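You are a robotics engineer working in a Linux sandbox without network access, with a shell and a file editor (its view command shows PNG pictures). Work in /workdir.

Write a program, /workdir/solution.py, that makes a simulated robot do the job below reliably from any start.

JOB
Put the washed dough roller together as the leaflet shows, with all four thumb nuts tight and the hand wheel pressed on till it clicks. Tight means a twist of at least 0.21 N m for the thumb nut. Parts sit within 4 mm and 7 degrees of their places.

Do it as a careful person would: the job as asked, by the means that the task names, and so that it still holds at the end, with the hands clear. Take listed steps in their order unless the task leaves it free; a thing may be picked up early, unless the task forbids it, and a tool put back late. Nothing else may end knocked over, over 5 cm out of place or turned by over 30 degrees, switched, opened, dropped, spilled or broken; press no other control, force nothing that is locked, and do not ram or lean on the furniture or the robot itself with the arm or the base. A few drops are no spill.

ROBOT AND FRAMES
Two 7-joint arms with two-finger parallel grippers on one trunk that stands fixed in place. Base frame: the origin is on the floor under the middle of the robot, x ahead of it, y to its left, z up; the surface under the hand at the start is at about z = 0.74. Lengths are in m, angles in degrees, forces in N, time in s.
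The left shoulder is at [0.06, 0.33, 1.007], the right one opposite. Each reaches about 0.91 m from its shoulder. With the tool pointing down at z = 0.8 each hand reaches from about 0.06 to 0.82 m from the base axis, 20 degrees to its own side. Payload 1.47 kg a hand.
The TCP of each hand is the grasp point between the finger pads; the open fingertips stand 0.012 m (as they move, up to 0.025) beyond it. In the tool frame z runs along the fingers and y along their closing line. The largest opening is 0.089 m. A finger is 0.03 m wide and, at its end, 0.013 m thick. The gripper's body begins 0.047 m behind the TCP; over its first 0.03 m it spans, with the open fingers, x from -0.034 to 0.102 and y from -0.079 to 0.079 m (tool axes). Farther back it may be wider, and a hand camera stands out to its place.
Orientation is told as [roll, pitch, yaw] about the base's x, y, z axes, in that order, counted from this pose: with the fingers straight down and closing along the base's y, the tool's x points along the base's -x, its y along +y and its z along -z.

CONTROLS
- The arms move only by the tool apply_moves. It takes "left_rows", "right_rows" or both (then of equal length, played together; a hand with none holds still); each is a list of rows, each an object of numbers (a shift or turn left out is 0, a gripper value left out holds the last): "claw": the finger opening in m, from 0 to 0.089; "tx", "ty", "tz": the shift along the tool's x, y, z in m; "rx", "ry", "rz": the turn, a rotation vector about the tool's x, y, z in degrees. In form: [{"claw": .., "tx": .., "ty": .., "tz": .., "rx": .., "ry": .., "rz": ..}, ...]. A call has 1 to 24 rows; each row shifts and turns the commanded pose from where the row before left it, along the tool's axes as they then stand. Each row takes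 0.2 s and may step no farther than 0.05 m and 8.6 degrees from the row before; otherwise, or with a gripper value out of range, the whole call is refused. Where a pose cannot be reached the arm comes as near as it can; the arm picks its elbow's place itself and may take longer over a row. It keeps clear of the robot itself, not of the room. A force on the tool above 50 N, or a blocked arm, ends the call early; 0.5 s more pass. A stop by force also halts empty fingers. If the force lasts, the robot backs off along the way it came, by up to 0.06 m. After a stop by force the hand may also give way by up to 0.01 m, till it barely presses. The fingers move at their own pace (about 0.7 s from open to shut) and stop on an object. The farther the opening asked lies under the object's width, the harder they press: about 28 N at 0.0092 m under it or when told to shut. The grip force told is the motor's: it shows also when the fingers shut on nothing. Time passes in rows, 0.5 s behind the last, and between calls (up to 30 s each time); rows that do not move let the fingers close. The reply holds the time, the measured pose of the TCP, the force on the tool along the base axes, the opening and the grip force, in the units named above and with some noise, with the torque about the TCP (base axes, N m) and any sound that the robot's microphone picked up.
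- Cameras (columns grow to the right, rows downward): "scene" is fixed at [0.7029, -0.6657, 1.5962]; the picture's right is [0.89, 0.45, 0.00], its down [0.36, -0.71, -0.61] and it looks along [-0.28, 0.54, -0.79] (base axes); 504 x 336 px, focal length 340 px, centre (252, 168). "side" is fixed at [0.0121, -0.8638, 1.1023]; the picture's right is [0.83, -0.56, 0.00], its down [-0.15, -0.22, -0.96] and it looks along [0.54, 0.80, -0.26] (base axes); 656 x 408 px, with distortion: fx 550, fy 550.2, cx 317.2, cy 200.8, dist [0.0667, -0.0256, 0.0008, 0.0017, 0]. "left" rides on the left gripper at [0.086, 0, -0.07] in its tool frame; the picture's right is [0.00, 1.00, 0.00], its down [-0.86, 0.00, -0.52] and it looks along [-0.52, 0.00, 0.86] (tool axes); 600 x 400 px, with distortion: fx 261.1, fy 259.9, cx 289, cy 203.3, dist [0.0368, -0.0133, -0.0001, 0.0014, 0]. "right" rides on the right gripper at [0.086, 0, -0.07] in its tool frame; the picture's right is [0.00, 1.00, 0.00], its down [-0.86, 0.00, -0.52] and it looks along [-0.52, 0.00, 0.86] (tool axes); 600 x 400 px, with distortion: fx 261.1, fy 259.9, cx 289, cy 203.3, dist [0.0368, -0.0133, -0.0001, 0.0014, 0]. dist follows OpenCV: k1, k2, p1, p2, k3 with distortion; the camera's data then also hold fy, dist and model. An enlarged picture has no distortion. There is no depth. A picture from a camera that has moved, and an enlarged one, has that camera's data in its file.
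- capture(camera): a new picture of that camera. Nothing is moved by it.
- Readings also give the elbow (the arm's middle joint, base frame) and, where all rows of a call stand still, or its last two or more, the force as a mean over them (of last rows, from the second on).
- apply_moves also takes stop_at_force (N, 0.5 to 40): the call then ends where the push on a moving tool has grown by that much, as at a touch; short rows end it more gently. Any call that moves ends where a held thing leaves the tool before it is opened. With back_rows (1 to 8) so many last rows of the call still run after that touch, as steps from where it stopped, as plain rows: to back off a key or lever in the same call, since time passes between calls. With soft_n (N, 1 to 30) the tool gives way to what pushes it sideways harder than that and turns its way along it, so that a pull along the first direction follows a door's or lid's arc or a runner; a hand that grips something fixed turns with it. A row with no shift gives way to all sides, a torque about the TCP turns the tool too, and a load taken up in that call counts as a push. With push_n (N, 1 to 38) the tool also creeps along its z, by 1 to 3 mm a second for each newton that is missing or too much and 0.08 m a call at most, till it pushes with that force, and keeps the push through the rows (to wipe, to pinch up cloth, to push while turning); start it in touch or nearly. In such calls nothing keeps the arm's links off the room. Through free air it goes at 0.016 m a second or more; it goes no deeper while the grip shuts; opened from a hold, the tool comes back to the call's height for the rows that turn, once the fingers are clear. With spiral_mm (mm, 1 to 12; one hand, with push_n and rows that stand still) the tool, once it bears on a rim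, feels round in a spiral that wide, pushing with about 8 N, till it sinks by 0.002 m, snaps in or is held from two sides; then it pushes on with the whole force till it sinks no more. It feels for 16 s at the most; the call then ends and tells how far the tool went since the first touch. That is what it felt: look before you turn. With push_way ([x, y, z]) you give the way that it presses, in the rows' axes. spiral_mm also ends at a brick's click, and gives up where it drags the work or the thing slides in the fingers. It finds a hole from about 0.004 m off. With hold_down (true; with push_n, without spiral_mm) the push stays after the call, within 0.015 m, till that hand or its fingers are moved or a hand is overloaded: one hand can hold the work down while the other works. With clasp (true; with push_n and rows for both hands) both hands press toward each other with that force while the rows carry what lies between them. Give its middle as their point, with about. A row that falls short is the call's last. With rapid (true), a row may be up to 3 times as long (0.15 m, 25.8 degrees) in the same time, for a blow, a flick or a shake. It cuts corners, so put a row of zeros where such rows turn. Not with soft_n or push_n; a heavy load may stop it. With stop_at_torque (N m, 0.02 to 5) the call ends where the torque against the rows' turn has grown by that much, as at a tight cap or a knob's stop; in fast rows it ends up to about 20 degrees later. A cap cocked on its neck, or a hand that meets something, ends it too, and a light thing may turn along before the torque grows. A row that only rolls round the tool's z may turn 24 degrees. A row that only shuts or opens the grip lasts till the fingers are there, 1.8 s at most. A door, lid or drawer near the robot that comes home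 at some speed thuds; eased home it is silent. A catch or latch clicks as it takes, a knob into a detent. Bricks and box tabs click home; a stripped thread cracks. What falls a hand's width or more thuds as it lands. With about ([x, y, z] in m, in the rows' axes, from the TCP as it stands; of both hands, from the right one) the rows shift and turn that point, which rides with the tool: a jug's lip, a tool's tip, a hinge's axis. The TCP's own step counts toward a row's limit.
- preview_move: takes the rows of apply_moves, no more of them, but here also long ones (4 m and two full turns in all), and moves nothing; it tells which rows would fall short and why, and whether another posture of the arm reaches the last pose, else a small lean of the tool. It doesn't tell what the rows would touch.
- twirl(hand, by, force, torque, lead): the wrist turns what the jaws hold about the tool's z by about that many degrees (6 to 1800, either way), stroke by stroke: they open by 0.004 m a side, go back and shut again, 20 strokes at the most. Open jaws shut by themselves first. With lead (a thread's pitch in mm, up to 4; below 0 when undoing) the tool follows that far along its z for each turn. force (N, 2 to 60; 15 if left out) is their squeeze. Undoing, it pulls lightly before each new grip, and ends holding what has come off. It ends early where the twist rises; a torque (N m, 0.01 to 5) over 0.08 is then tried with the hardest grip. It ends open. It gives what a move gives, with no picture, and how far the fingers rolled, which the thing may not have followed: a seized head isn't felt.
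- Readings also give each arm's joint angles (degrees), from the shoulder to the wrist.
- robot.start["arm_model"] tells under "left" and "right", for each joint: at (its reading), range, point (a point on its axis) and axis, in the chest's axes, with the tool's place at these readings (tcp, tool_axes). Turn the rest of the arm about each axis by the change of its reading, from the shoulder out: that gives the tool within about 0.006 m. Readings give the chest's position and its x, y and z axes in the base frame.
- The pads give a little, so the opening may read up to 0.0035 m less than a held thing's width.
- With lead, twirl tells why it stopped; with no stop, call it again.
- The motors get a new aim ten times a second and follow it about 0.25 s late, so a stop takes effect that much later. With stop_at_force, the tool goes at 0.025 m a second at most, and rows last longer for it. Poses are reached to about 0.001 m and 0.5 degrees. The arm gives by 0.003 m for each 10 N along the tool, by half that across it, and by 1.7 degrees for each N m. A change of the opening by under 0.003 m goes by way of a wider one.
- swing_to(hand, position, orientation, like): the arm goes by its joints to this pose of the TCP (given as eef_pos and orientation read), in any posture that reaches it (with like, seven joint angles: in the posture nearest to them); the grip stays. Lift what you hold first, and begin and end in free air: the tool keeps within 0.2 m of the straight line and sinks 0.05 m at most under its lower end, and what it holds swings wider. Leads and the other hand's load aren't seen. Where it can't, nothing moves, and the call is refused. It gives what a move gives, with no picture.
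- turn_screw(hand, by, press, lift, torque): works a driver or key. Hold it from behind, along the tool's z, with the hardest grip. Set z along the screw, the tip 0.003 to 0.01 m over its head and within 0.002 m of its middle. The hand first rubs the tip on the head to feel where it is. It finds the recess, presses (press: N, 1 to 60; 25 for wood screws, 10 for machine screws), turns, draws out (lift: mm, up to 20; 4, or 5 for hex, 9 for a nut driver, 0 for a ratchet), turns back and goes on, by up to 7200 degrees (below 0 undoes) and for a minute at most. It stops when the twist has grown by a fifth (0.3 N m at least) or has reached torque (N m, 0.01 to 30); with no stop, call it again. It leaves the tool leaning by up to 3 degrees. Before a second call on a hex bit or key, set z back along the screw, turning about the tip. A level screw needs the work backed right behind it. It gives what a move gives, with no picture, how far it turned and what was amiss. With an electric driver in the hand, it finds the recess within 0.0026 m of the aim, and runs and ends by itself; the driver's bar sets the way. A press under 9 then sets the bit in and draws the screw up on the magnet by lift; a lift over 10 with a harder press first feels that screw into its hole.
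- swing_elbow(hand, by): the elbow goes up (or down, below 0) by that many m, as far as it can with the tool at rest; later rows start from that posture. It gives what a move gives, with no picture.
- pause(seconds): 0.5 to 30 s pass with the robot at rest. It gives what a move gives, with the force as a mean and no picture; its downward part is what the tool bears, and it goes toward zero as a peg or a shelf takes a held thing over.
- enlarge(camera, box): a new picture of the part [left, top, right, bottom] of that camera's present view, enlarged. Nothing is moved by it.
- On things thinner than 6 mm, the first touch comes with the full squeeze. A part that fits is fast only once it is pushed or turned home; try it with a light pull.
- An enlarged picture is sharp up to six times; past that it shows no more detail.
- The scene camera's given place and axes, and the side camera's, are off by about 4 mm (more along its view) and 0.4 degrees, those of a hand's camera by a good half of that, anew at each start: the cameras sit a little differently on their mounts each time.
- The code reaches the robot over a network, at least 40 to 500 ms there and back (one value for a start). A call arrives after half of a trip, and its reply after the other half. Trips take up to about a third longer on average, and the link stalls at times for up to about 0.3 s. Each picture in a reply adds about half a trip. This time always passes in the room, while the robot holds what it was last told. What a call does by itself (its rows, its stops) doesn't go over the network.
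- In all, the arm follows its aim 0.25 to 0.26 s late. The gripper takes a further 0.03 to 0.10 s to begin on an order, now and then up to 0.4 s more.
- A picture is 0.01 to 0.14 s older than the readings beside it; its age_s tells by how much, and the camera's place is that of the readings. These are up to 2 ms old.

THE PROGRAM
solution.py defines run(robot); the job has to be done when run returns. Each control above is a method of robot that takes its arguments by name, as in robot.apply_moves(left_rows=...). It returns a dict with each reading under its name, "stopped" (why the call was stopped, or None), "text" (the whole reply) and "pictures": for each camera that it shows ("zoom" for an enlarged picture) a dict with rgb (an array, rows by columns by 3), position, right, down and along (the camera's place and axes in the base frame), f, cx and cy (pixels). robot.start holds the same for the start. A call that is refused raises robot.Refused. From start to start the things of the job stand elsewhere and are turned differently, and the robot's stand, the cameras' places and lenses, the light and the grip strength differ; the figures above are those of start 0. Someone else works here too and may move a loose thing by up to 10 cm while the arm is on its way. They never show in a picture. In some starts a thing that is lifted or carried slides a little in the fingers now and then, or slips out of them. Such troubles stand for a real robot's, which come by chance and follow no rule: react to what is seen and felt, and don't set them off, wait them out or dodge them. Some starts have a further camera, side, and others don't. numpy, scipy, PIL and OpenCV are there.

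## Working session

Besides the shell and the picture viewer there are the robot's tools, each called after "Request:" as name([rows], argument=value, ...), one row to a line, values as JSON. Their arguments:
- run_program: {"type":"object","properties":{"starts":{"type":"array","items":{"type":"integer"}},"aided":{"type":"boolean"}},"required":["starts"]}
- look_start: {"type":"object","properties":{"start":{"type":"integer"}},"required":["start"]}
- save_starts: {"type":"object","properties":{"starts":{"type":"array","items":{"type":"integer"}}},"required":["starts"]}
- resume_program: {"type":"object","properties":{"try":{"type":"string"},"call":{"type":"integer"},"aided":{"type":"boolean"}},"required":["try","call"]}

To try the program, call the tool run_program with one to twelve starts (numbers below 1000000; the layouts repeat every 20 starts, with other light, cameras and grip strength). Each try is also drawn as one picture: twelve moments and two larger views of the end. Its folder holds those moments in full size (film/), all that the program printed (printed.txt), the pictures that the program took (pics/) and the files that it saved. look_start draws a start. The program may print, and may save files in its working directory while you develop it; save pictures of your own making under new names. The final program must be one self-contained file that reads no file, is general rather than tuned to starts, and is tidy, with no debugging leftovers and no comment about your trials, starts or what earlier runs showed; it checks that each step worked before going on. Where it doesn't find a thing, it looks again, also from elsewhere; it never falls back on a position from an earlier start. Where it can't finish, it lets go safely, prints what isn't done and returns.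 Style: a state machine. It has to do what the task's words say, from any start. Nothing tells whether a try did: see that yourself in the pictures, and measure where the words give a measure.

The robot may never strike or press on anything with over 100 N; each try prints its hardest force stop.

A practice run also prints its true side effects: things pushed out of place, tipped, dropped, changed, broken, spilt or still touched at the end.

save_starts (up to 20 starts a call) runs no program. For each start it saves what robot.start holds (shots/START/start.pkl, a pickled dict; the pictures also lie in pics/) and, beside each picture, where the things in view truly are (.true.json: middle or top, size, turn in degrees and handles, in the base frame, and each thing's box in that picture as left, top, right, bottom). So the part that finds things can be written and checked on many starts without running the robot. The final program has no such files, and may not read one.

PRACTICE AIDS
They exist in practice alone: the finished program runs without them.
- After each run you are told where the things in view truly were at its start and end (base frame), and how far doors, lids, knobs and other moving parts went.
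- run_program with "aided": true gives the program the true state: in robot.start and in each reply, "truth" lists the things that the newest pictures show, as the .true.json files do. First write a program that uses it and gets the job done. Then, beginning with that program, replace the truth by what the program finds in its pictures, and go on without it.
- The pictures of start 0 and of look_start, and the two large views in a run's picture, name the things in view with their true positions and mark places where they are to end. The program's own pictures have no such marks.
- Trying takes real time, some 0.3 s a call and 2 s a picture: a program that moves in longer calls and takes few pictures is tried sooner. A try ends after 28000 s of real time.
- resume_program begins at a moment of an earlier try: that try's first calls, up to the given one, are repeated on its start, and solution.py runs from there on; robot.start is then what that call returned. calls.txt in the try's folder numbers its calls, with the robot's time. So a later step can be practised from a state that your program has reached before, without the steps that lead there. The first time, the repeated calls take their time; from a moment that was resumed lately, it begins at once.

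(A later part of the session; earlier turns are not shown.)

```bash
cd /workdir && cat src/50_job.py
```

```text
# ------------------------------------------------------------------ the job

class State(enum.Enum):
    """Each state is carried out by the method of Assembly that bears its name."""
    SURVEY = "find the base and the parts"
    CHOOSE = "choose the next part and look at it closely"
    PLAN = "choose the hand, the grip and the seat"
    PICK = "take the part"
    CARRY = "bring it before its seat"
    INSERT = "slide it in"
    TIGHTEN = "run a nut down and tighten it"
    PRESS = "press the wheel on"
    RELEASE = "let go"
    CHECK = "see that the part sits right"
    SET_DOWN = "put the part on the table"
    RECOVER = "get clear after trouble"
    FINISH = "take the hands away"
    END = "return"


# Rounds of survey views for the left arm: the point looked at (x, and y from the base), yaw, tilt.
# The right arm's are their mirror images.
SURVEYS = [
    [((0.50, 0.32), 90, -10), ((0.52, 0.28), 190, -10), ((0.50, 0.0), 270, 0), ((0.47, 0.0), 150, 5), ((0.58, 0.0), 30, 15)],
    [((0.62, 0.36), 80, 8), ((0.42, 0.38), 150, -8), ((0.40, 0.12), 240, -5), ((0.56, 0.02), 200, -5), ((0.66, 0.14), 50, 12)],
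    [((0.44, 0.44), 100, 0), ((0.64, 0.30), 200, -12), ((0.62, 0.18), 285, 10), ((0.42, -0.05), 220, 5), ((0.48, 0.12), 60, -5)],
]
PROBES = [(0, 0), (0, 0), (1, 0), (-1, 0), (0, 1), (0, -1), (1.4, 1.4), (-1.4, -1.4), (1.4, -1.4), (-1.4, 1.4)]
MOST_TROUBLES = 8
NUT_TORQUE, MOST_WHEEL_PUSH = 0.30, 19


class Assembly:
    """The state machine that works through the leaflet."""

    def __init__(self, robot):
        self.robot, self.scene = robot, Scene()
        self.arms = [Arm(robot, side) for side in ("left", "right")]
        self.arm, self.todo = self.arms[0], list(LEAFLET)
        self.part = self.plan_made = self.grip = self.goal = self.aim = None
        self.close_views, self.surveys, self.troubles = [], 0, 0

    def run(self):
        state = State.SURVEY
        while state is not State.END:
            try:
                state = getattr(self, state.name.lower())()
            except (Trouble, self.robot.Refused) as trouble:
                print(f"Trouble in trying to {state.value}: {trouble}")
                state = self.after_trouble(state, trouble)
        for name, count in collections.Counter(step.kind.name for step in self.todo).items():
            print(f"Not done: {count} x {name}")
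        if not self.todo:
            print("The dough roller is put together.")

    def after_trouble(self, state, trouble):
        self.troubles += 1
        if state is State.FINISH or self.troubles > MOST_TROUBLES + 3:
            return State.END
        if isinstance(trouble, Dropped):
            self.grip = None
            if state in (State.INSERT, State.PRESS):
                return State.RELEASE
        return State.SET_DOWN if self.grip and state is not State.SET_DOWN else State.RECOVER

    # -------------------------------------------------------------- moves and looks that the states share

    def home(self, arm):
        middle = self.scene.base.at[1, 3] if self.scene.base else 0.0
        return upright_tool((0.25, min(middle + 0.42, 0.5) if arm.sign > 0 else -0.5, 1.08), 100 * arm.sign)

    def work_with(self, arm):
        """Takes the other hand out of this one's way."""
        for other in self.arms:
            if other is not arm and apart(other.now, self.home(other))[0] > 0.12:
                other.move(*self.scene.relief().route(other, self.home(other)))
        self.arm = arm

    def travel(self, arm, goal, claw=None):
        """Takes the hand to the goal over everything."""
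        self.work_with(arm)
        load = carry(inverse(self.grip.at), self.part.kind.shape.points) if self.grip else ()
        stopped = arm.move(*self.scene.relief().route(arm, goal, load), claw=claw)
        self.check_hold()
        if stopped or (np.array(apart(arm.now, goal)) > (0.012, 5)).any():
            arm.shunned.append(goal)
            raise Trouble(f"the {arm.side} hand did not get there ({stopped or 'out of reach'})")

    def check_hold(self):
        if self.grip and self.arm.width < self.grip.width - 0.0045:
            raise Dropped(f"the {self.part.kind.name} has left the fingers")

    def look_at(self, thing, count, avoid=()):
        """Close views of a thing, by the hand at work unless the other one is much nearer."""
        views = []
        for arm in sorted(self.arms, key=lambda arm: np.linalg.norm(thing.middle - arm.shoulder) - 0.15 * (arm is self.arm)):
            for tool in vantages(arm, thing, self.scene, count - len(views), [*avoid, *views]):
                self.travel(arm, tool)
                views.append(arm.camera.take(thing.surroundings(0.025)))
        if not views:
            raise Trouble(f"there is no good look at the {thing.kind.name}")
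        return views

    def out(self):
        return self.scene.base.at[:3, :3] @ self.goal.step.out if self.goal.step else Z

    def short_of(self, tool):
        return (self.arm.now[:3, 3] - tool[:3, 3]) @ self.out()

    # -------------------------------------------------------------- finding

    def survey(self):
        views = [] if self.surveys else [arm.camera.first for arm in self.arms]
        middle = self.scene.base.at[1, 3] if self.scene.base else red_middle([arm.camera.first for arm in self.arms])
        outlooks, self.surveys = SURVEYS[self.surveys % len(SURVEYS)], self.surveys + 1
        for arm in sorted(self.arms, key=lambda arm: arm is not self.arm):
            for (x, y), yaw, tilt in outlooks:
                tool = arm.pulled_in(looking_at(np.array([x, middle + arm.sign * y, TABLE]), arm.sign * yaw, 0.40, tilt))
                if arm.strain(tool) < np.inf:
                    self.travel(arm, tool, claw=WIDEST)
                    views.append(arm.camera.take())
        self.scene.read(views, collections.Counter(step.kind for step in self.todo))
        if not self.scene.fitted:
            self.choose_wheel_side()
        return State.CHOOSE

    def choose_wheel_side(self):
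        """The base is the same both ways round: the wheel goes to the end where it is easier to press on."""
        scene, costs = self.scene, []
        wheels = [thing for thing in scene.loose if thing.kind is WHEEL] or [scene.base]
        nearest = min(self.arms, key=lambda arm: np.linalg.norm(wheels[0].middle - arm.shoulder))
        scene.fitted = LEAFLET[:-1]
        planner = Planner(self.arms, scene, Thing(WHEEL, UPRIGHT))
        scene.fitted = []
        for same in BASE.symmetries:
            seat = seat_of(LEAFLET[-1], Thing(BASE, scene.base.at @ same))
            costs.append(min(grip.cost + planner.stance(arm, seat, grip, RELEASE_ROOM).cost + 5 * (arm is not nearest)
                             for grip in WHEEL.grips for arm in self.arms))
        scene.base.at = scene.base.at @ BASE.symmetries[np.argmin(costs)]

    def choose(self):
        if not self.todo:
            return State.FINISH
        kind = self.todo[0].kind
        parts = [thing for thing in self.scene.loose if thing.kind is kind]
        if not parts:
            raise Trouble(f"no {kind.name} is to be seen")
        self.part, self.close_views = parts[0], []
        if kind.patch:
            self.scene.blanks.append(self.part.middle)
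            self.close_views = self.look_at(self.part, 2)
            found = self.scene.orient(self.part, self.close_views)
            if found.support < 0.3:
                raise Trouble(f"the {kind.name} is not where it was seen")
            self.scene.blanks.pop()
            self.part.at, self.part.exact = found.at, True
        return State.PLAN

    def plan(self):
        seats = [seat_of(step, self.scene.base) for step in self.todo if step.kind is self.part.kind]
        for _ in range(8):
            planner = Planner(self.arms, self.scene, self.part)
            plan = planner.plan(on_table(self.part.at), seats)
            if not plan.arm:
                break
            take, put = plan.pick.tool, planner.stance(plan.arm, plan.goal, plan.grip, RELEASE_ROOM).tool
            self.work_with(plan.arm)
            if plan.arm.can_reach(take, put):
                self.plan_made, self.goal = plan, plan.goal
                return State.PICK
            plan.arm.shunned.append(put if plan.arm.can_reach(take) else take)
        raise Trouble(f"there is no way to bring the {self.part.kind.name} to its seat")

    # -------------------------------------------------------------- handling

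    def pick(self):
        plan, part, scene = self.plan_made, self.part, self.scene
        arm, grip, shape = plan.arm, plan.grip, part.kind.shape
        back = way_off(plan.pick.tool)
        self.travel(arm, moved(plan.pick.tool, 0.055 * back), claw=plan.pick.opening)
        view, others, lever = arm.camera.take(), scene.bodies(part), part.at[:3, 3] - part.middle
        loose = freedom(0.0012, 3, lever=lever) if self.close_views else freedom((0.002, 0.002, 0.0005), (0.3, 0.3, 1.5), lever=lever)
        found = fit(shape, part.at, [view, *self.close_views], others, loose)
        if fit(shape, found.at, [view], others, 0.4 * loose, wide=False).support < 0.2:
            raise Trouble(f"the {part.kind.name} is no longer there")
        tool, part.at = found.at @ inverse(part.at) @ plan.pick.tool, found.at
        stopped = arm.move(moved(tool, 0.05 * back), moved(tool, 0.008 * back), step=0.01, stop_at_force=5)
        stopped = stopped or arm.move(tool, step=0.0025, stop_at_force=5)
        if stopped and apart(arm.now, tool)[0] > 0.005:
            arm.shunned.append(tool)
            raise Trouble(f"the fingers met something on their way to the {part.kind.name}")
        if not stopped:
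            arm.settle(tool, 0.0008)
        off = (inverse(tool) @ arm.now)[:3, 3] * (1, 0, 1)
        arm.fingers(0)
        if abs(arm.width - grip.width) > 0.004:
            arm.fingers(plan.pick.opening)
            raise Trouble(f"the fingers did not close on the {part.kind.name} as they should")
        self.grip = Grip(inverse(part.at) @ tool @ pose(off), grip.width)
        scene.loose.remove(part)
        arm.move(moved(arm.now, 0.025 * Z), step=0.007)
        self.check_hold()
        return State.CARRY if self.goal.step else State.SET_DOWN

    def take_aim(self):
        """Works out how the hand must stand at the goal, with the part as it now lies in the fingers."""
        if self.goal.step:
            self.goal = seat_of(self.goal.step, self.scene.base)
        planner = Planner(self.arms, self.scene, self.part, give=0.003)
        self.aim = planner.stance(self.arm, self.goal, self.grip, RELEASE_ROOM)
        if self.aim.tool is None:
            raise Trouble(f"the {self.part.kind.name} cannot be brought home in this grip")

    def measure(self):
        """One look shows how the part lies in the fingers and where the base is."""
        view, shape = self.arm.camera.take(), self.part.kind.shape
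        start = view.tool @ inverse(self.grip.at)
        axes, lever = view.tool[:3, :3], start[:3, 3] - carry(view.tool, 0.015 * Z)
        steady = fit(shape, start, [view], [], freedom((0.0008, 0.0002, 0.0008), (0.2, 1, 0.2), axes, lever), wide=False)
        slid = fit(shape, start, [view], [], freedom((0.007, 0.0003, 0.007), (0.5, 10, 0.5), axes, lever))
        held = slid if slid.support > steady.support + 0.06 else steady
        if held.support < 0.15:
            raise Trouble(f"it is not clear how the {self.part.kind.name} lies in the fingers")
        self.grip = Grip(inverse(held.at) @ view.tool, self.grip.width)
        base = self.scene.base
        found = fit(BASE.shape, base.at, [view], self.scene.bodies()[1:] + [(shape, held.at)],
                    freedom((0.001, 0.001, 0.0001), (0, 0, 0.4)))
        if found.count > 30 and found.support < 0.15:
            raise Trouble("the base is no longer where it was")
        base.at = found.at

    def carry(self):
        self.take_aim()
        for _ in range(3):
            self.travel(self.arm, moved(self.aim.tool, self.goal.waiting))
            self.measure()
            self.take_aim()
            if (np.array(apart(self.arm.now, moved(self.aim.tool, self.goal.waiting))) < (0.006, 4)).all():
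                return State.INSERT
        raise Trouble(f"the {self.part.kind.name} keeps shifting in the fingers")

    def push(self, seat, force):
        """Moves in toward the seat till the force grows by that much; slowly where a touch is to be expected."""
        step, depths = self.goal.step, [self.short_of(seat)]
        end = step.short - 0.004 * step.out[2]
        while depths[-1] > end:
            near = min(abs(depths[-1] - step.entry), abs(depths[-1] - step.short)) < 0.012
            depths.append(max(depths[-1] - (0.002 if near else 0.008), end))
        self.arm.move(*(moved(seat, depth * self.out()) for depth in depths[1:] or [end]), stop_at_force=force)
        self.check_hold()

    def insert(self):
        arm, step, out = self.arm, self.goal.step, self.out()
        across = self.scene.base.at[:3, 1]
        for first, second in PROBES:
            seat = moved(self.aim.tool, 0.0018 * (first * across + second * np.cross(out, across)))
            mouth = moved(seat, (step.entry + 0.004) * out)
            stopped = arm.move(moved(seat, self.goal.waiting) if self.short_of(mouth) > 0.02 else mouth, mouth,
                               step=0.01, stop_at_force=5)
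            self.check_hold()
            if stopped:
                raise Trouble(f"the {step.kind.name} met something on the way to its seat")
            arm.settle(mouth)
            self.push(seat, 5)
            if self.short_of(seat) < max(step.entry - 0.008, step.short + 0.003) and self.work_in(seat):
                return {NUT: State.TIGHTEN, WHEEL: State.PRESS}.get(step.kind, State.RELEASE)
            arm.move(moved(seat, (step.entry + 0.01) * out), step=0.008)
            self.check_hold()
            self.measure()
            self.take_aim()
        raise Trouble(f"the {step.kind.name} does not go in")

    def work_in(self, seat):
        """Eases a part that has begun to go in but binds, giving way to what pushes it sideways."""
        arm, out = self.arm, self.out()
        for force in (7, 10, 13, 16):
            if self.short_of(seat) < self.goal.step.short + 0.0025:
                return True
            sideways = arm.force - (arm.force @ out) * out
            seat = moved(seat, np.clip(0.0003 * sideways, -0.001, 0.001))
            arm.move(moved(seat, (self.short_of(seat) + 0.003) * out))
            self.push(seat, force)
        return self.short_of(seat) < self.goal.step.short + 0.0025

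    def tighten(self):
        arm, seat = self.arm, self.goal.at
        down = (seat @ NUT.grips[0].at)[:3, 3]
        left = THREAD_LENGTH

        def centred(arm, height):
            return upright_tool(down + height * Z, lean_and_yaw(arm.now)[1])

        if not self.grip or (np.array(apart(arm.now, centred(arm, left))) > (0.0025, 2.5)).any():
            self.let_go()
            arm = min(self.arms, key=lambda arm: np.linalg.norm(down - arm.shoulder) - 0.1 * (arm is self.arm))
            start = upright_tool(down + left * Z, arm.bearing(seat) + 180 + 130)
            self.travel(arm, moved(start, 0.03 * Z), claw=0.044)
            if arm.move(start, step=0.01, stop_at_force=5):
                raise Trouble("the fingers met something on their way to the nut")
        self.grip = None
        for _ in range(12):
            degrees = max(arm.roll + 150, 10)
            count = int(degrees / 24) + 1
            sink = min(THREAD_PITCH * degrees / 360, left)
            stopped = arm.play([{"claw": 0.025}] + [{"rz": degrees / count, "tz": sink / count}] * count, stop_at_torque=0.12)
            if arm.width < 0.026:
                raise Trouble("the nut is not on its rod")
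            if stopped:
                break
            left -= sink
            degrees = 150 - arm.roll
            count = int(degrees / 24) + 1
            arm.play([{"claw": 0.038}] + [{"rz": -degrees / count}] * count)
            arm.settle(centred(arm, left), 0.0008)
        for _ in range(3):
            arm.read(self.robot.twirl(hand=arm.side, by=360, force=15, torque=NUT_TORQUE, lead=1000 * THREAD_PITCH))
            if "torque" in (arm.reply["stopped"] or ""):
                return State.RELEASE
        raise Trouble("the nut does not get tight")

    def press(self):
        arm, out = self.arm, self.out()
        arm.heard, free = "", arm.force
        while not arm.heard and self.short_of(self.aim.tool) > -0.006 and (arm.force - free) @ out < MOST_WHEEL_PUSH:
            arm.play([dict(zip(("tx", "ty", "tz"), (-0.001 * out @ arm.now[:3, :3]).tolist()))] + [{"tx": 0.0}] * 2)
            self.check_hold()
        if not arm.heard:
            arm.move(moved(arm.now, (self.goal.step.entry + 0.01) * out), step=0.004)
            raise Trouble("the wheel did not click")
        return State.RELEASE

    def let_go(self):
        """Opens the fingers just enough, and lifts the hand off."""
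        arm, self.grip = self.arm, None
        if arm.width < self.aim.opening - 0.002:
            arm.fingers(self.aim.opening)
        height = max(self.aim.tool[2, 3] + self.goal.waiting[2] - 0.01, arm.now[2, 3] + 0.03)
        arm.move(moved(arm.now, 0.02 * way_off(arm.now)), step=0.005)
        arm.move(moved(arm.now, (height - arm.now[2, 3]) * Z), step=0.03)

    def release(self):
        self.let_go()
        return State.CHECK

    def check(self):
        step, scene = self.goal.step, self.scene
        thing, views = Thing(step.kind, scene.base.at @ step.seat), []
        scene.loose.append(thing)
        try:
            for _ in range(2):
                views += self.look_at(thing, 2, views)
                found = fit(step.kind.shape, thing.at, views, scene.bodies(thing),
                            freedom((0.0015, 0.0015, 0.003), 2, thing.at[:3, :3], thing.at[:3, 3] - thing.middle))
                if found.support > 0.15 and (np.array(apart(found.at, thing.at)) < (0.0035, 6)).all():
                    break
            else:
                raise Trouble(f"the {step.kind.name} is not in its seat")
        finally:
            scene.loose.remove(thing)
        scene.fitted.append(step)
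        self.todo.remove(step)
        self.troubles = 0
        for arm in self.arms:
            arm.shunned = []
        return State.CHOOSE

    def set_down(self):
        """Puts the part on the planned lay-by; after trouble, back where it came from or on any lay-by."""
        arm, planned = self.arm, not self.goal.step
        if not planned:
            planner = Planner(self.arms, self.scene, self.part)
            spots = [on_table(self.part.at)] + ([] if self.part.kind.grips is ROLLER_GRIPS else planner.lay_bys())
            self.goal = min(spots, key=lambda spot: planner.stance(arm, spot, self.grip, RELEASE_ROOM).cost
                            + (spot is not spots[0]))
        self.take_aim()
        self.travel(arm, moved(self.aim.tool, self.goal.waiting))
        if not arm.move(moved(self.aim.tool, 0.01 * Z), step=0.01, stop_at_force=3):
            arm.move(moved(self.aim.tool, -0.012 * Z), step=0.002, stop_at_force=3)
        self.check_hold()
        self.part.at = arm.now @ inverse(self.grip.at)
        self.scene.loose.insert(0, self.part)
        self.let_go()
        return State.CHOOSE if planned else State.RECOVER

    def recover(self):
        """Leaves the hands empty and raised, for a new survey."""
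        arm = self.arm
        if self.grip:
            arm.move(moved(arm.now, (TABLE - arm.now[2, 3]) * Z), step=0.004, stop_at_force=3)
            arm.fingers(min(self.grip.width + 0.012, WIDEST))
            self.grip = None
        arm.move(*(arm.pulled_in(moved(arm.now, share * max(TABLE + 0.27 - arm.now[2, 3], 0.01) * Z))
                   for share in (0.25, 0.5, 0.75, 1)), step=0.02)
        return State.SURVEY if self.troubles <= MOST_TROUBLES else State.FINISH

    def finish(self):
        self.travel(self.arm, self.home(self.arm))
        return State.END


def way_off(tool):
    """The steepest way up that does not take a finger against what lies between them."""
    return unit(Z - tool[2, 1] * tool[:3, 1])


def red_middle(views):
    """About how far to the left the base's red plate lies."""
    chart = Chart(views, (0.2, -0.4), (0.8, 0.5), 0.005)
    red = cv2.blur(chart.colour(RED, TABLE + PLATE_TOP), (31, 31))
    return chart.places(np.unravel_index(red.argmax(), red.shape)[::-1])[1] if red.max() > 0.15 else 0.0


def run(robot):
    Assembly(robot).run()
```

```bash
cd /workdir && cat src/30_camera.py src/32_fit.py src/36_relief.py
```

```text
# ------------------------------------------------------------------ cameras

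# For each colour: the angle of (log red / green, log blue / green), its tolerance,
# and the strengths at which the colour sets in and is full.
HUES = {RED: (1, 20, 0.16, 0.32), GREEN: (-147, 22, 0.2, 0.36), YELLOW: (-80, 11, 0.34, 0.50),
        BLUE: (126, 18, 0.2, 0.34), ORANGE: (-53, 12, 0.28, 0.40), WOOD: (-58, 18, 0.11, 0.19)}
SLOPE_UNIT = 1 / 8192


def ramp(values, low, high):
    return np.clip((values - low) / (high - low), 0, 1)


def chroma_of(shade):
    return shade[..., [0, 2]] - shade[..., 1:2]


class Camera:
    """A hand camera, with its colour cast and the mount that calibration finds for it."""

    def __init__(self, arm):
        self.arm, self.mount, self.offsets = arm, CAMERA_MOUNT, []
        picture = arm.robot.start["pictures"][arm.side]
        shade = cv2.blur(np.log(picture["rgb"].astype(np.float32) + 10), (5, 5))[::4, ::4]
        chromas = chroma_of(shade[shade.min(2) > np.log(70)])
        self.cast = np.zeros(2, np.float32)
        for radius in (0.3, 0.25, 0.2, 0.15, 0.12, 0.1):
            near = np.linalg.norm(chromas - self.cast, axis=1) < radius
            self.cast = np.median(chromas[near], axis=0) if near.any() else self.cast
        self.first = View(self, picture)

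    def take(self, around=None):
        """A new view; enlarged if there are points (base frame) that it should be filled with."""
        robot, side = self.arm.robot, self.arm.side
        if around is not None:
            pixels = self.first.pixels(carry(inverse(self.arm.now @ self.mount), around))
            limit = self.first.size
            half = np.clip(np.ptp(pixels, axis=0) / limit, 0.25, 1).max() * limit / 2
            middle = np.clip((pixels.min(0) + pixels.max(0)) / 2, half, limit - half)
            if half[0] < 0.4 * limit[0]:
                frame = [int(value) for value in np.r_[middle - half, middle + half]]
                return View(self, robot.enlarge(camera=side, box=frame)["pictures"]["zoom"])
        return View(self, robot.capture(camera=side)["pictures"][side])


class View:
    """One picture without distortion, and where it was taken from."""

    def __init__(self, camera, picture):
        self.camera = camera
        self.focal = np.array([picture["f"], picture.get("fy") or picture["f"]])
        self.centre = np.array([picture["cx"], picture["cy"]]) + (-0.25, -0.5)
        self.rgb = picture["rgb"]
        self.size = np.array(self.rgb.shape[1::-1])
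        self.matrix = np.vstack([np.c_[np.diag(self.focal), self.centre], Z])
        if picture.get("dist") is not None:
            sources, _ = cv2.initUndistortRectifyMap(self.matrix, np.array(picture["dist"], float), None, self.matrix,
                                                     self.size.tolist(), cv2.CV_32FC2)
            self.rgb = cv2.remap(self.rgb, sources, None, cv2.INTER_CUBIC, borderMode=cv2.BORDER_REPLICATE)
        left, _, right = np.linalg.svd(np.array([picture["right"], picture["down"], picture["along"]]).T)
        given = pose(picture["position"], left @ right) @ inverse(CAMERA_MOUNT)
        camera.offsets.append(twist_between(given, camera.arm.now))
        self.tool = nudge(given, np.median(camera.offsets, axis=0))
        self.hand = hand_at(camera.arm.width), self.tool
        self.likenesses = {}

    @property
    def eye(self):
        return self.tool @ self.camera.mount

    def pixels(self, seen):
        return seen[..., :2] / np.maximum(seen[..., 2:], 0.005) * self.focal + self.centre

    def project(self, points):
        return self.pixels(carry(inverse(self.eye), points))

    def rays(self, pixels):
        ahead = (np.reshape(pixels, (-1, 2)) - self.centre) / self.focal
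        return unit(np.c_[ahead, np.ones(len(ahead))] @ self.eye[:3, :3].T)

    def inside(self, pixels, border=0):
        return ((pixels >= border) & (pixels <= self.size - 1 - border)).all(-1)

    def covered(self, solids, at, margin):
        """The pixels that the posed solids take up."""
        mask, into = np.zeros(self.size[::-1], np.uint8), inverse(self.eye) @ at
        for solid in solids:
            seen = carry(into, solid.corners)
            if seen[:, 2].max() > 0.02:
                cv2.fillConvexPoly(mask, cv2.convexHull(self.pixels(seen).astype(np.int32)), 1)
        return cv2.dilate(mask, np.ones((2 * margin + 1,) * 2, np.uint8)) > 0

    def free(self):
        """Where the picture is not taken up by the hand."""
        return ~self.covered(self.hand[0].solids[:5], self.tool, 3)

    def shade(self):
        return cv2.GaussianBlur(np.log(self.rgb.astype(np.float32) + 20), (0, 0), 0.6)

    def slopes(self):
        shade = self.shade()
        return [cv2.Scharr(shade, -1, dx, 1 - dx, scale=1 / 32 / SLOPE_UNIT).astype(np.int16) for dx in (1, 0)]

    def likeness(self, colour):
        """How much each pixel looks like the colour, from 0 to 255."""
        if colour not in self.likenesses:
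            smooth = cv2.GaussianBlur(self.rgb.astype(np.float32), (0, 0), 0.7)
            red, green, blue = cv2.split(np.log(smooth + 10))
            strength, angle = cv2.cartToPolar(red - green - self.camera.cast[0], blue - green - self.camera.cast[1],
                                              angleInDegrees=True)
            light = functools.reduce(np.maximum, cv2.split(smooth))
            light /= np.percentile(light[::4, ::4][self.free[::4, ::4]], 75)
            if colour in HUES:
                hue, tolerance, faint, full = HUES[colour]
                result = ramp(np.abs(wrapped(angle - hue)), 1.5 * tolerance, 0.7 * tolerance) * ramp(strength, faint, full)
                result *= ramp(light, 0.4, 0.6) if colour == WOOD else 1
            elif colour == BLACK:
                result = ramp(light, 0.85, 0.40) * ramp(strength, 0.36, 0.22)
            else:
                result = ramp(light, 0.25, 0.45) * ramp(strength, 0.20, 0.11)
            self.likenesses[colour] = (255 * result).astype(np.uint8)
        return self.likenesses[colour]


def looking_at(point, yaw, distance, tilt=0.0, ahead=15.0, aside=0.0):
    """The tool pose whose camera has the point so many degrees ahead of and aside from its axis.

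    At tilt 0 the tool is upright; a positive tilt makes the camera look more level.
    """
    eye = upright_tool(0 * Z, yaw) @ turn(Y, -tilt) @ CAMERA_MOUNT
    way = (eye @ turn(X, ahead) @ turn(Y, aside))[:3, 2]
    return pose(point - distance * way, eye[:3, :3]) @ inverse(CAMERA_MOUNT)


# ------------------------------------------------------------------ fitting shapes to the edges in pictures

def sample(image, pixels):
    return cv2.remap(image, pixels, None, cv2.INTER_LINEAR, borderMode=cv2.BORDER_REPLICATE).astype(np.float32)


def in_sight(eye, points, blockers):
    """Which of the points no blocker, a (shape, pose), hides from the eye."""
    result = np.ones(len(points), bool)
    lengths = np.linalg.norm(points - eye, axis=1)
    ways = (points - eye) / lengths[:, None]
    for shape, at in blockers:
        middle = carry(at, shape.middle) - eye
        along = np.clip(ways @ middle, 0, lengths)
        near = result & (middle @ middle - 2 * along * (ways @ middle) + along ** 2 < shape.half @ shape.half)
        if near.any():
            into = inverse(at)
            result[near] = shape.entry(carry(into, eye), carry(into, points[near])) > 1 - 0.0012 / lengths[near]
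    return result


class Marks:
    """Points on the edges of a posed shape that a view shows, and the picture's edges found across each."""

    def __init__(self, view, shape, at, blockers, reach, most):
        eye = view.eye
        points, tangents, colours = shape.outline(carry(inverse(at), eye[:3, 3]))
        points, tangents = carry(at, points), tangents @ at[:3, :3].T
        seen = carry(inverse(eye), points)
        chosen = np.flatnonzero((seen[:, 2] > 0.02) & view.inside(view.pixels(seen), 6))
        chosen = chosen[::1 + len(chosen) // most]
        chosen = chosen[in_sight(eye[:3, 3], points[chosen], [view.hand, (shape, at), *blockers])]
        self.view, self.count = view, len(chosen)
        if self.count < 8:
            return
        points, seen = points[chosen], seen[chosen]
        self.pixels = view.pixels(seen)
        step = view.project(points + 1e-4 * tangents[chosen]) - self.pixels
        self.scale = view.focal[0] / np.median(seen[:, 2])
        self.weights = np.minimum(np.linalg.norm(step, axis=1) * 1.5e4 / self.scale, 1)
        self.normals = unit(step) @ [[0, 1], [-1, 0]]
        pull = np.c_[self.normals, -(self.normals * seen[:, :2]).sum(1) / seen[:, 2]] * view.focal[0] / seen[:, 2:]
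        self.mount_rates = -np.c_[pull, np.cross(seen, pull)]
        pull = pull @ eye[:3, :3].T
        self.rates = np.c_[pull, np.cross(points - at[:3, 3], pull)]
        self.noise = np.hypot(0.35, 0.00025 * self.scale)
        self.half = int(np.clip(reach * self.scale, 3, 90)) + 2
        self.read_across(colours[chosen])

    def read_across(self, colours):
        view, steps = self.view, np.arange(-self.half, self.half + 1)
        places = (self.pixels[:, None] + steps[:, None] * self.normals[:, None]).astype(np.float32)
        by_x, by_y = (sample(slope, places) for slope in view.slopes)
        x, y = self.normals.T[:, :, None, None].astype(np.float32) * SLOPE_UNIT
        across, along = (np.sqrt(np.einsum("ijk,ijk->ij", slope, slope))
                         for slope in (by_x * x + by_y * y, by_y * x - by_x * y))
        strength = np.maximum(across - 0.8 * along - 0.008, 0)
        evidence = strength / (strength + 0.035)
        for colour in set(colours) - {HOLE, PLAIN}:
            rows = colours == colour
            tinted = ndimage.maximum_filter1d(sample(view.likeness(colour), places[rows]), 5) / 255
            evidence[rows] *= 0.3 + 0.7 * tinted
        before, here, after = across[:, :-2], across[:, 1:-1], across[:, 2:]
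        self.peaks = evidence[:, 1:-1] * ((here >= before) & (here > after))
        bend = np.minimum(before - 2 * here + after, -1e-6)
        self.places = steps[1:-1] + np.clip(0.5 * (before - after) / bend, -1, 1)

    def match(self, expected, blur):
        """For each mark, the likeliest edge near where it is expected: its place, and how much it counts."""
        width = np.hypot(self.noise * 1.6, blur * self.scale)
        likely = self.peaks * np.exp(-0.5 * ((self.places - expected[:, None]) / width) ** 2)
        best = np.arange(self.count), likely.argmax(1)
        return self.places[best], likely[best] * self.weights

    def scores(self, twists, blur):
        """How well the edges would be met after each of the twists."""
        width = np.hypot(0.8, blur * self.scale)
        offsets = np.arange(-int(2.5 * width), int(2.5 * width) + 1)
        rows = slice(None, None, 1 + self.count // 90)
        table = np.exp(ndimage.grey_dilation(np.log(self.peaks[rows] + 1e-4), structure=-0.5 * (offsets[None] / width) ** 2))
        table = (table - 0.7 * table.mean(1, keepdims=True)) * self.weights[rows, None]
        columns = (twists @ self.rates[rows].T + self.half - 0.5).astype(int).clip(0, table.shape[1] - 1)
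        return table.take(columns + table.shape[1] * np.arange(len(table))).mean(1) * self.count


def marks_in(views, shape, at, blockers, reach, most=260):
    found = [Marks(view, shape, at, blockers, reach, most) for view in views]
    return [marks for marks in found if marks.count >= 8]


def freedom(shifts, degrees, axes=np.eye(3), lever=(0, 0, 0)):
    """How far a pose may be off along and about each of the axes, as a map from unit noise to twists.

    The lever leads from the point that it turns about to its origin.
    """
    result = np.kron(np.eye(2), axes) * np.r_[np.ones(3) * shifts, np.radians(np.ones(3) * degrees)]
    result[:3] += np.cross(result[3:].T, lever).T
    return result


@dataclass
class Fit:
    """A pose, the share of the shape's edges that the pictures show there, and how many were looked for."""
    at: np.ndarray
    support: float = 0.0
    count: int = 0


def search(shape, start, views, blockers, loose, most=260, draws=1200):
    """A rough fit: the pose, within the freedom, that meets the most edges."""
    at_middle = loose[:3] + np.cross(loose[3:].T, start[:3, :3] @ shape.middle).T
    reach = np.linalg.norm(at_middle, 2) + np.linalg.norm(loose[3:], 2) * np.linalg.norm(shape.half) * 0.6
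    marks = marks_in(views, shape, start, blockers, 1.6 * reach, most)
    if not marks:
        return Fit(start)
    chance, best = np.random.default_rng(0), np.zeros((1, 6))
    for share, count in ((1.0, draws), (0.35, draws // 20), (0.15, draws // 20)):
        twists = np.repeat(best, count, axis=0)
        twists = np.vstack([best, twists + share * chance.uniform(-1.3, 1.3, twists.shape) @ loose.T])
        scores = sum(each.scores(twists, 0.17 * reach * share ** 0.5) for each in marks)
        best = twists[np.argsort(-scores)[:8]]
    count = sum(each.count for each in marks)
    return Fit(nudge(start, best[0]), scores.max() / count, count)


def fit(shape, start, views, blockers, loose, wide=True):
    """Fits a shape to the views, from a start that is off by about the freedom `loose` at most."""
    at = search(shape, start, views, blockers, loose).at if wide else start
    for blurs in ((0.0012, 0.001, 0.0008, 0.0006), (0.0005, 0.0003, 0.0)):
        marks = marks_in(views, shape, at, blockers, 0.003)
        if not marks:
            return Fit(start)
        gone, change = np.linalg.pinv(loose) @ twist_between(start, at), np.zeros(6)
        for blur in blurs:
            normal, pulls = np.eye(6), -gone
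            for each in marks:
                rates = each.rates @ loose
                places, weights = each.match(rates @ change, blur)
                weighted = rates.T * weights / (2 * each.noise ** 2)
                normal, pulls = normal + weighted @ rates, pulls + weighted @ places
            change = np.linalg.solve(normal, pulls)
        at = nudge(at, loose @ change)
    met = sum(each.match(each.rates @ loose @ change, 0)[1].sum() for each in marks)
    return Fit(at, met / sum(each.weights.sum() for each in marks), sum(each.count for each in marks))


def best_of(fits):
    return max(fits, key=lambda found: found.support)


def calibrate(things, freedoms, views, blurs):
    """Adjusts the camera mounts together with the poses of the things."""
    cameras = list(dict.fromkeys(view.camera for view in views))
    mount_loose = freedom(0.003, 0.3)
    size = 6 * (len(cameras) + len(things))
    for blur in blurs:
        normal, pulls = np.eye(size), np.zeros(size)
        for k, camera in enumerate(cameras):
            gone = twist_between(np.eye(4), inverse(CAMERA_MOUNT) @ camera.mount)
            pulls[6 * k:6 * k + 6] = -np.linalg.solve(mount_loose, gone)
        for k, (thing, loose) in enumerate(zip(things, freedoms), len(cameras)):
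            blockers = [other.body for other in things if other is not thing]
            for marks in marks_in(views, *thing.body, blockers, 0.001 + 2.5 * blur):
                index = np.r_[6 * cameras.index(marks.view.camera) + np.arange(6), 6 * k + np.arange(6)]
                rates = np.c_[marks.mount_rates @ mount_loose, marks.rates @ loose]
                places, weights = marks.match(np.zeros(marks.count), blur)
                weighted = rates.T * weights / (2 * marks.noise ** 2)
                normal[np.ix_(index, index)] += weighted @ rates
                pulls[index] += weighted @ places
        changes = np.linalg.solve(normal, pulls).reshape(-1, 6)
        for camera, change in zip(cameras, changes):
            camera.mount = camera.mount @ nudge(np.eye(4), mount_loose @ change)
        for thing, loose, change in zip(things, freedoms, changes[len(cameras):]):
            thing.at = nudge(thing.at, loose @ change)


# ------------------------------------------------------------------ room to move in

class Relief:
    """The height of everything on the table, on a grid of 1 mm."""
    LOW, SIZE, CELL, UNIT = np.array([0.0, -0.85]), np.array([1100, 1750]), 0.001, 0.0001

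    def __init__(self, bodies, ground=None):
        self.heights = np.zeros(self.SIZE[::-1], np.int16) if ground is None else ground.heights.copy()
        self.grown = {0: self.heights}
        for shape, at in bodies:
            for solid in shape.solids:
                self.add(solid, at)

    def cells(self, points):
        return np.clip((points[..., :2] - self.LOW) / self.CELL + 0.5, 0, self.SIZE - 1).astype(int)

    def add(self, solid, at):
        cells = self.cells(carry(at, solid.corners))
        (left, near), (right, far) = cells.min(0), cells.max(0) + 1
        x = self.LOW[0] + np.arange(left, right) * self.CELL
        y = self.LOW[1] + np.arange(near, far)[:, None] * self.CELL
        top, bottom = np.inf, -np.inf
        for normal, offset in zip(solid.planes[:, :3] @ at[:3, :3].T, solid.planes[:, 3]):
            rise = normal[2] if abs(normal[2]) > 1e-6 else 1e-6
            height = (normal @ at[:3, 3] - offset - normal[0] * x - normal[1] * y) / rise
            top, bottom = (np.minimum(top, height), bottom) if rise > 0 else (top, np.maximum(bottom, height))
        window = self.heights[near:far, left:right]
        window[:] = np.maximum(window, np.where(top >= bottom, (top - TABLE) / self.UNIT + 0.5, 0))

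    def lift(self, points, margin=0.0):
        """How far the points must rise to be over all that lies within the margin, sideways, of them."""
        cells = round(margin / self.CELL)
        if cells not in self.grown:
            form = cv2.MORPH_ELLIPSE if 1 < cells < 10 else cv2.MORPH_RECT
            self.grown[cells] = cv2.dilate(self.heights, cv2.getStructuringElement(form, (2 * cells + 1,) * 2))
        column, row = self.cells(points).T
        return (TABLE + self.grown[cells][row, column] * self.UNIT - points[:, 2]).max()

    def rested(self, shape, at):
        return moved(at, self.lift(carry(at, shape.points)) * Z)

    def tightness(self, tool, width, opening):
        """How little room the hand has at this pose as it closes on a part; infinite if it has none."""
        fingers, rest = (carry(tool, points) for points in hand_skin(hand_at(width), hand_at(opening)))
        cost = 0.0
        for margin, more in ((0.005, 0.3), (0.003, 0.8), (0.002, 1.2), (0.001, np.inf)):
            if self.lift(fingers, margin) < -0.0012:
                break
            cost += more
        for margin, more in ((0.009, 0.8), (0.005, 1.2), (0.003, 2.0), (0.002, np.inf)) if cost < np.inf else ():
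            if self.lift(rest, margin) < -margin:
                break
            cost += more
        return cost

    def route(self, arm, goal, load=()):
        """Poses that take the hand, and the points of its load, to the goal over everything."""
        points = np.vstack([*hand_skin(hand_at(arm.width)), np.reshape(load, (-1, 3))])[::2]
        line = [arm.now, *arm.between(arm.now, goal, 0.02)]
        height = min(max(at[2, 3] + self.lift(carry(at, points), 0.02) for at in line) + 0.025, TABLE + 0.38)
        corners = [arm.now, *(moved(at, max(height - at[2, 3], 0) * Z) for at in (arm.now, goal)), goal]
        return [arm.pulled_in(at) for start, end in zip(corners, corners[1:]) if max(apart(start, end)) > 1e-4
                for at in arm.between(start, end, 0.04)] or [goal]
```

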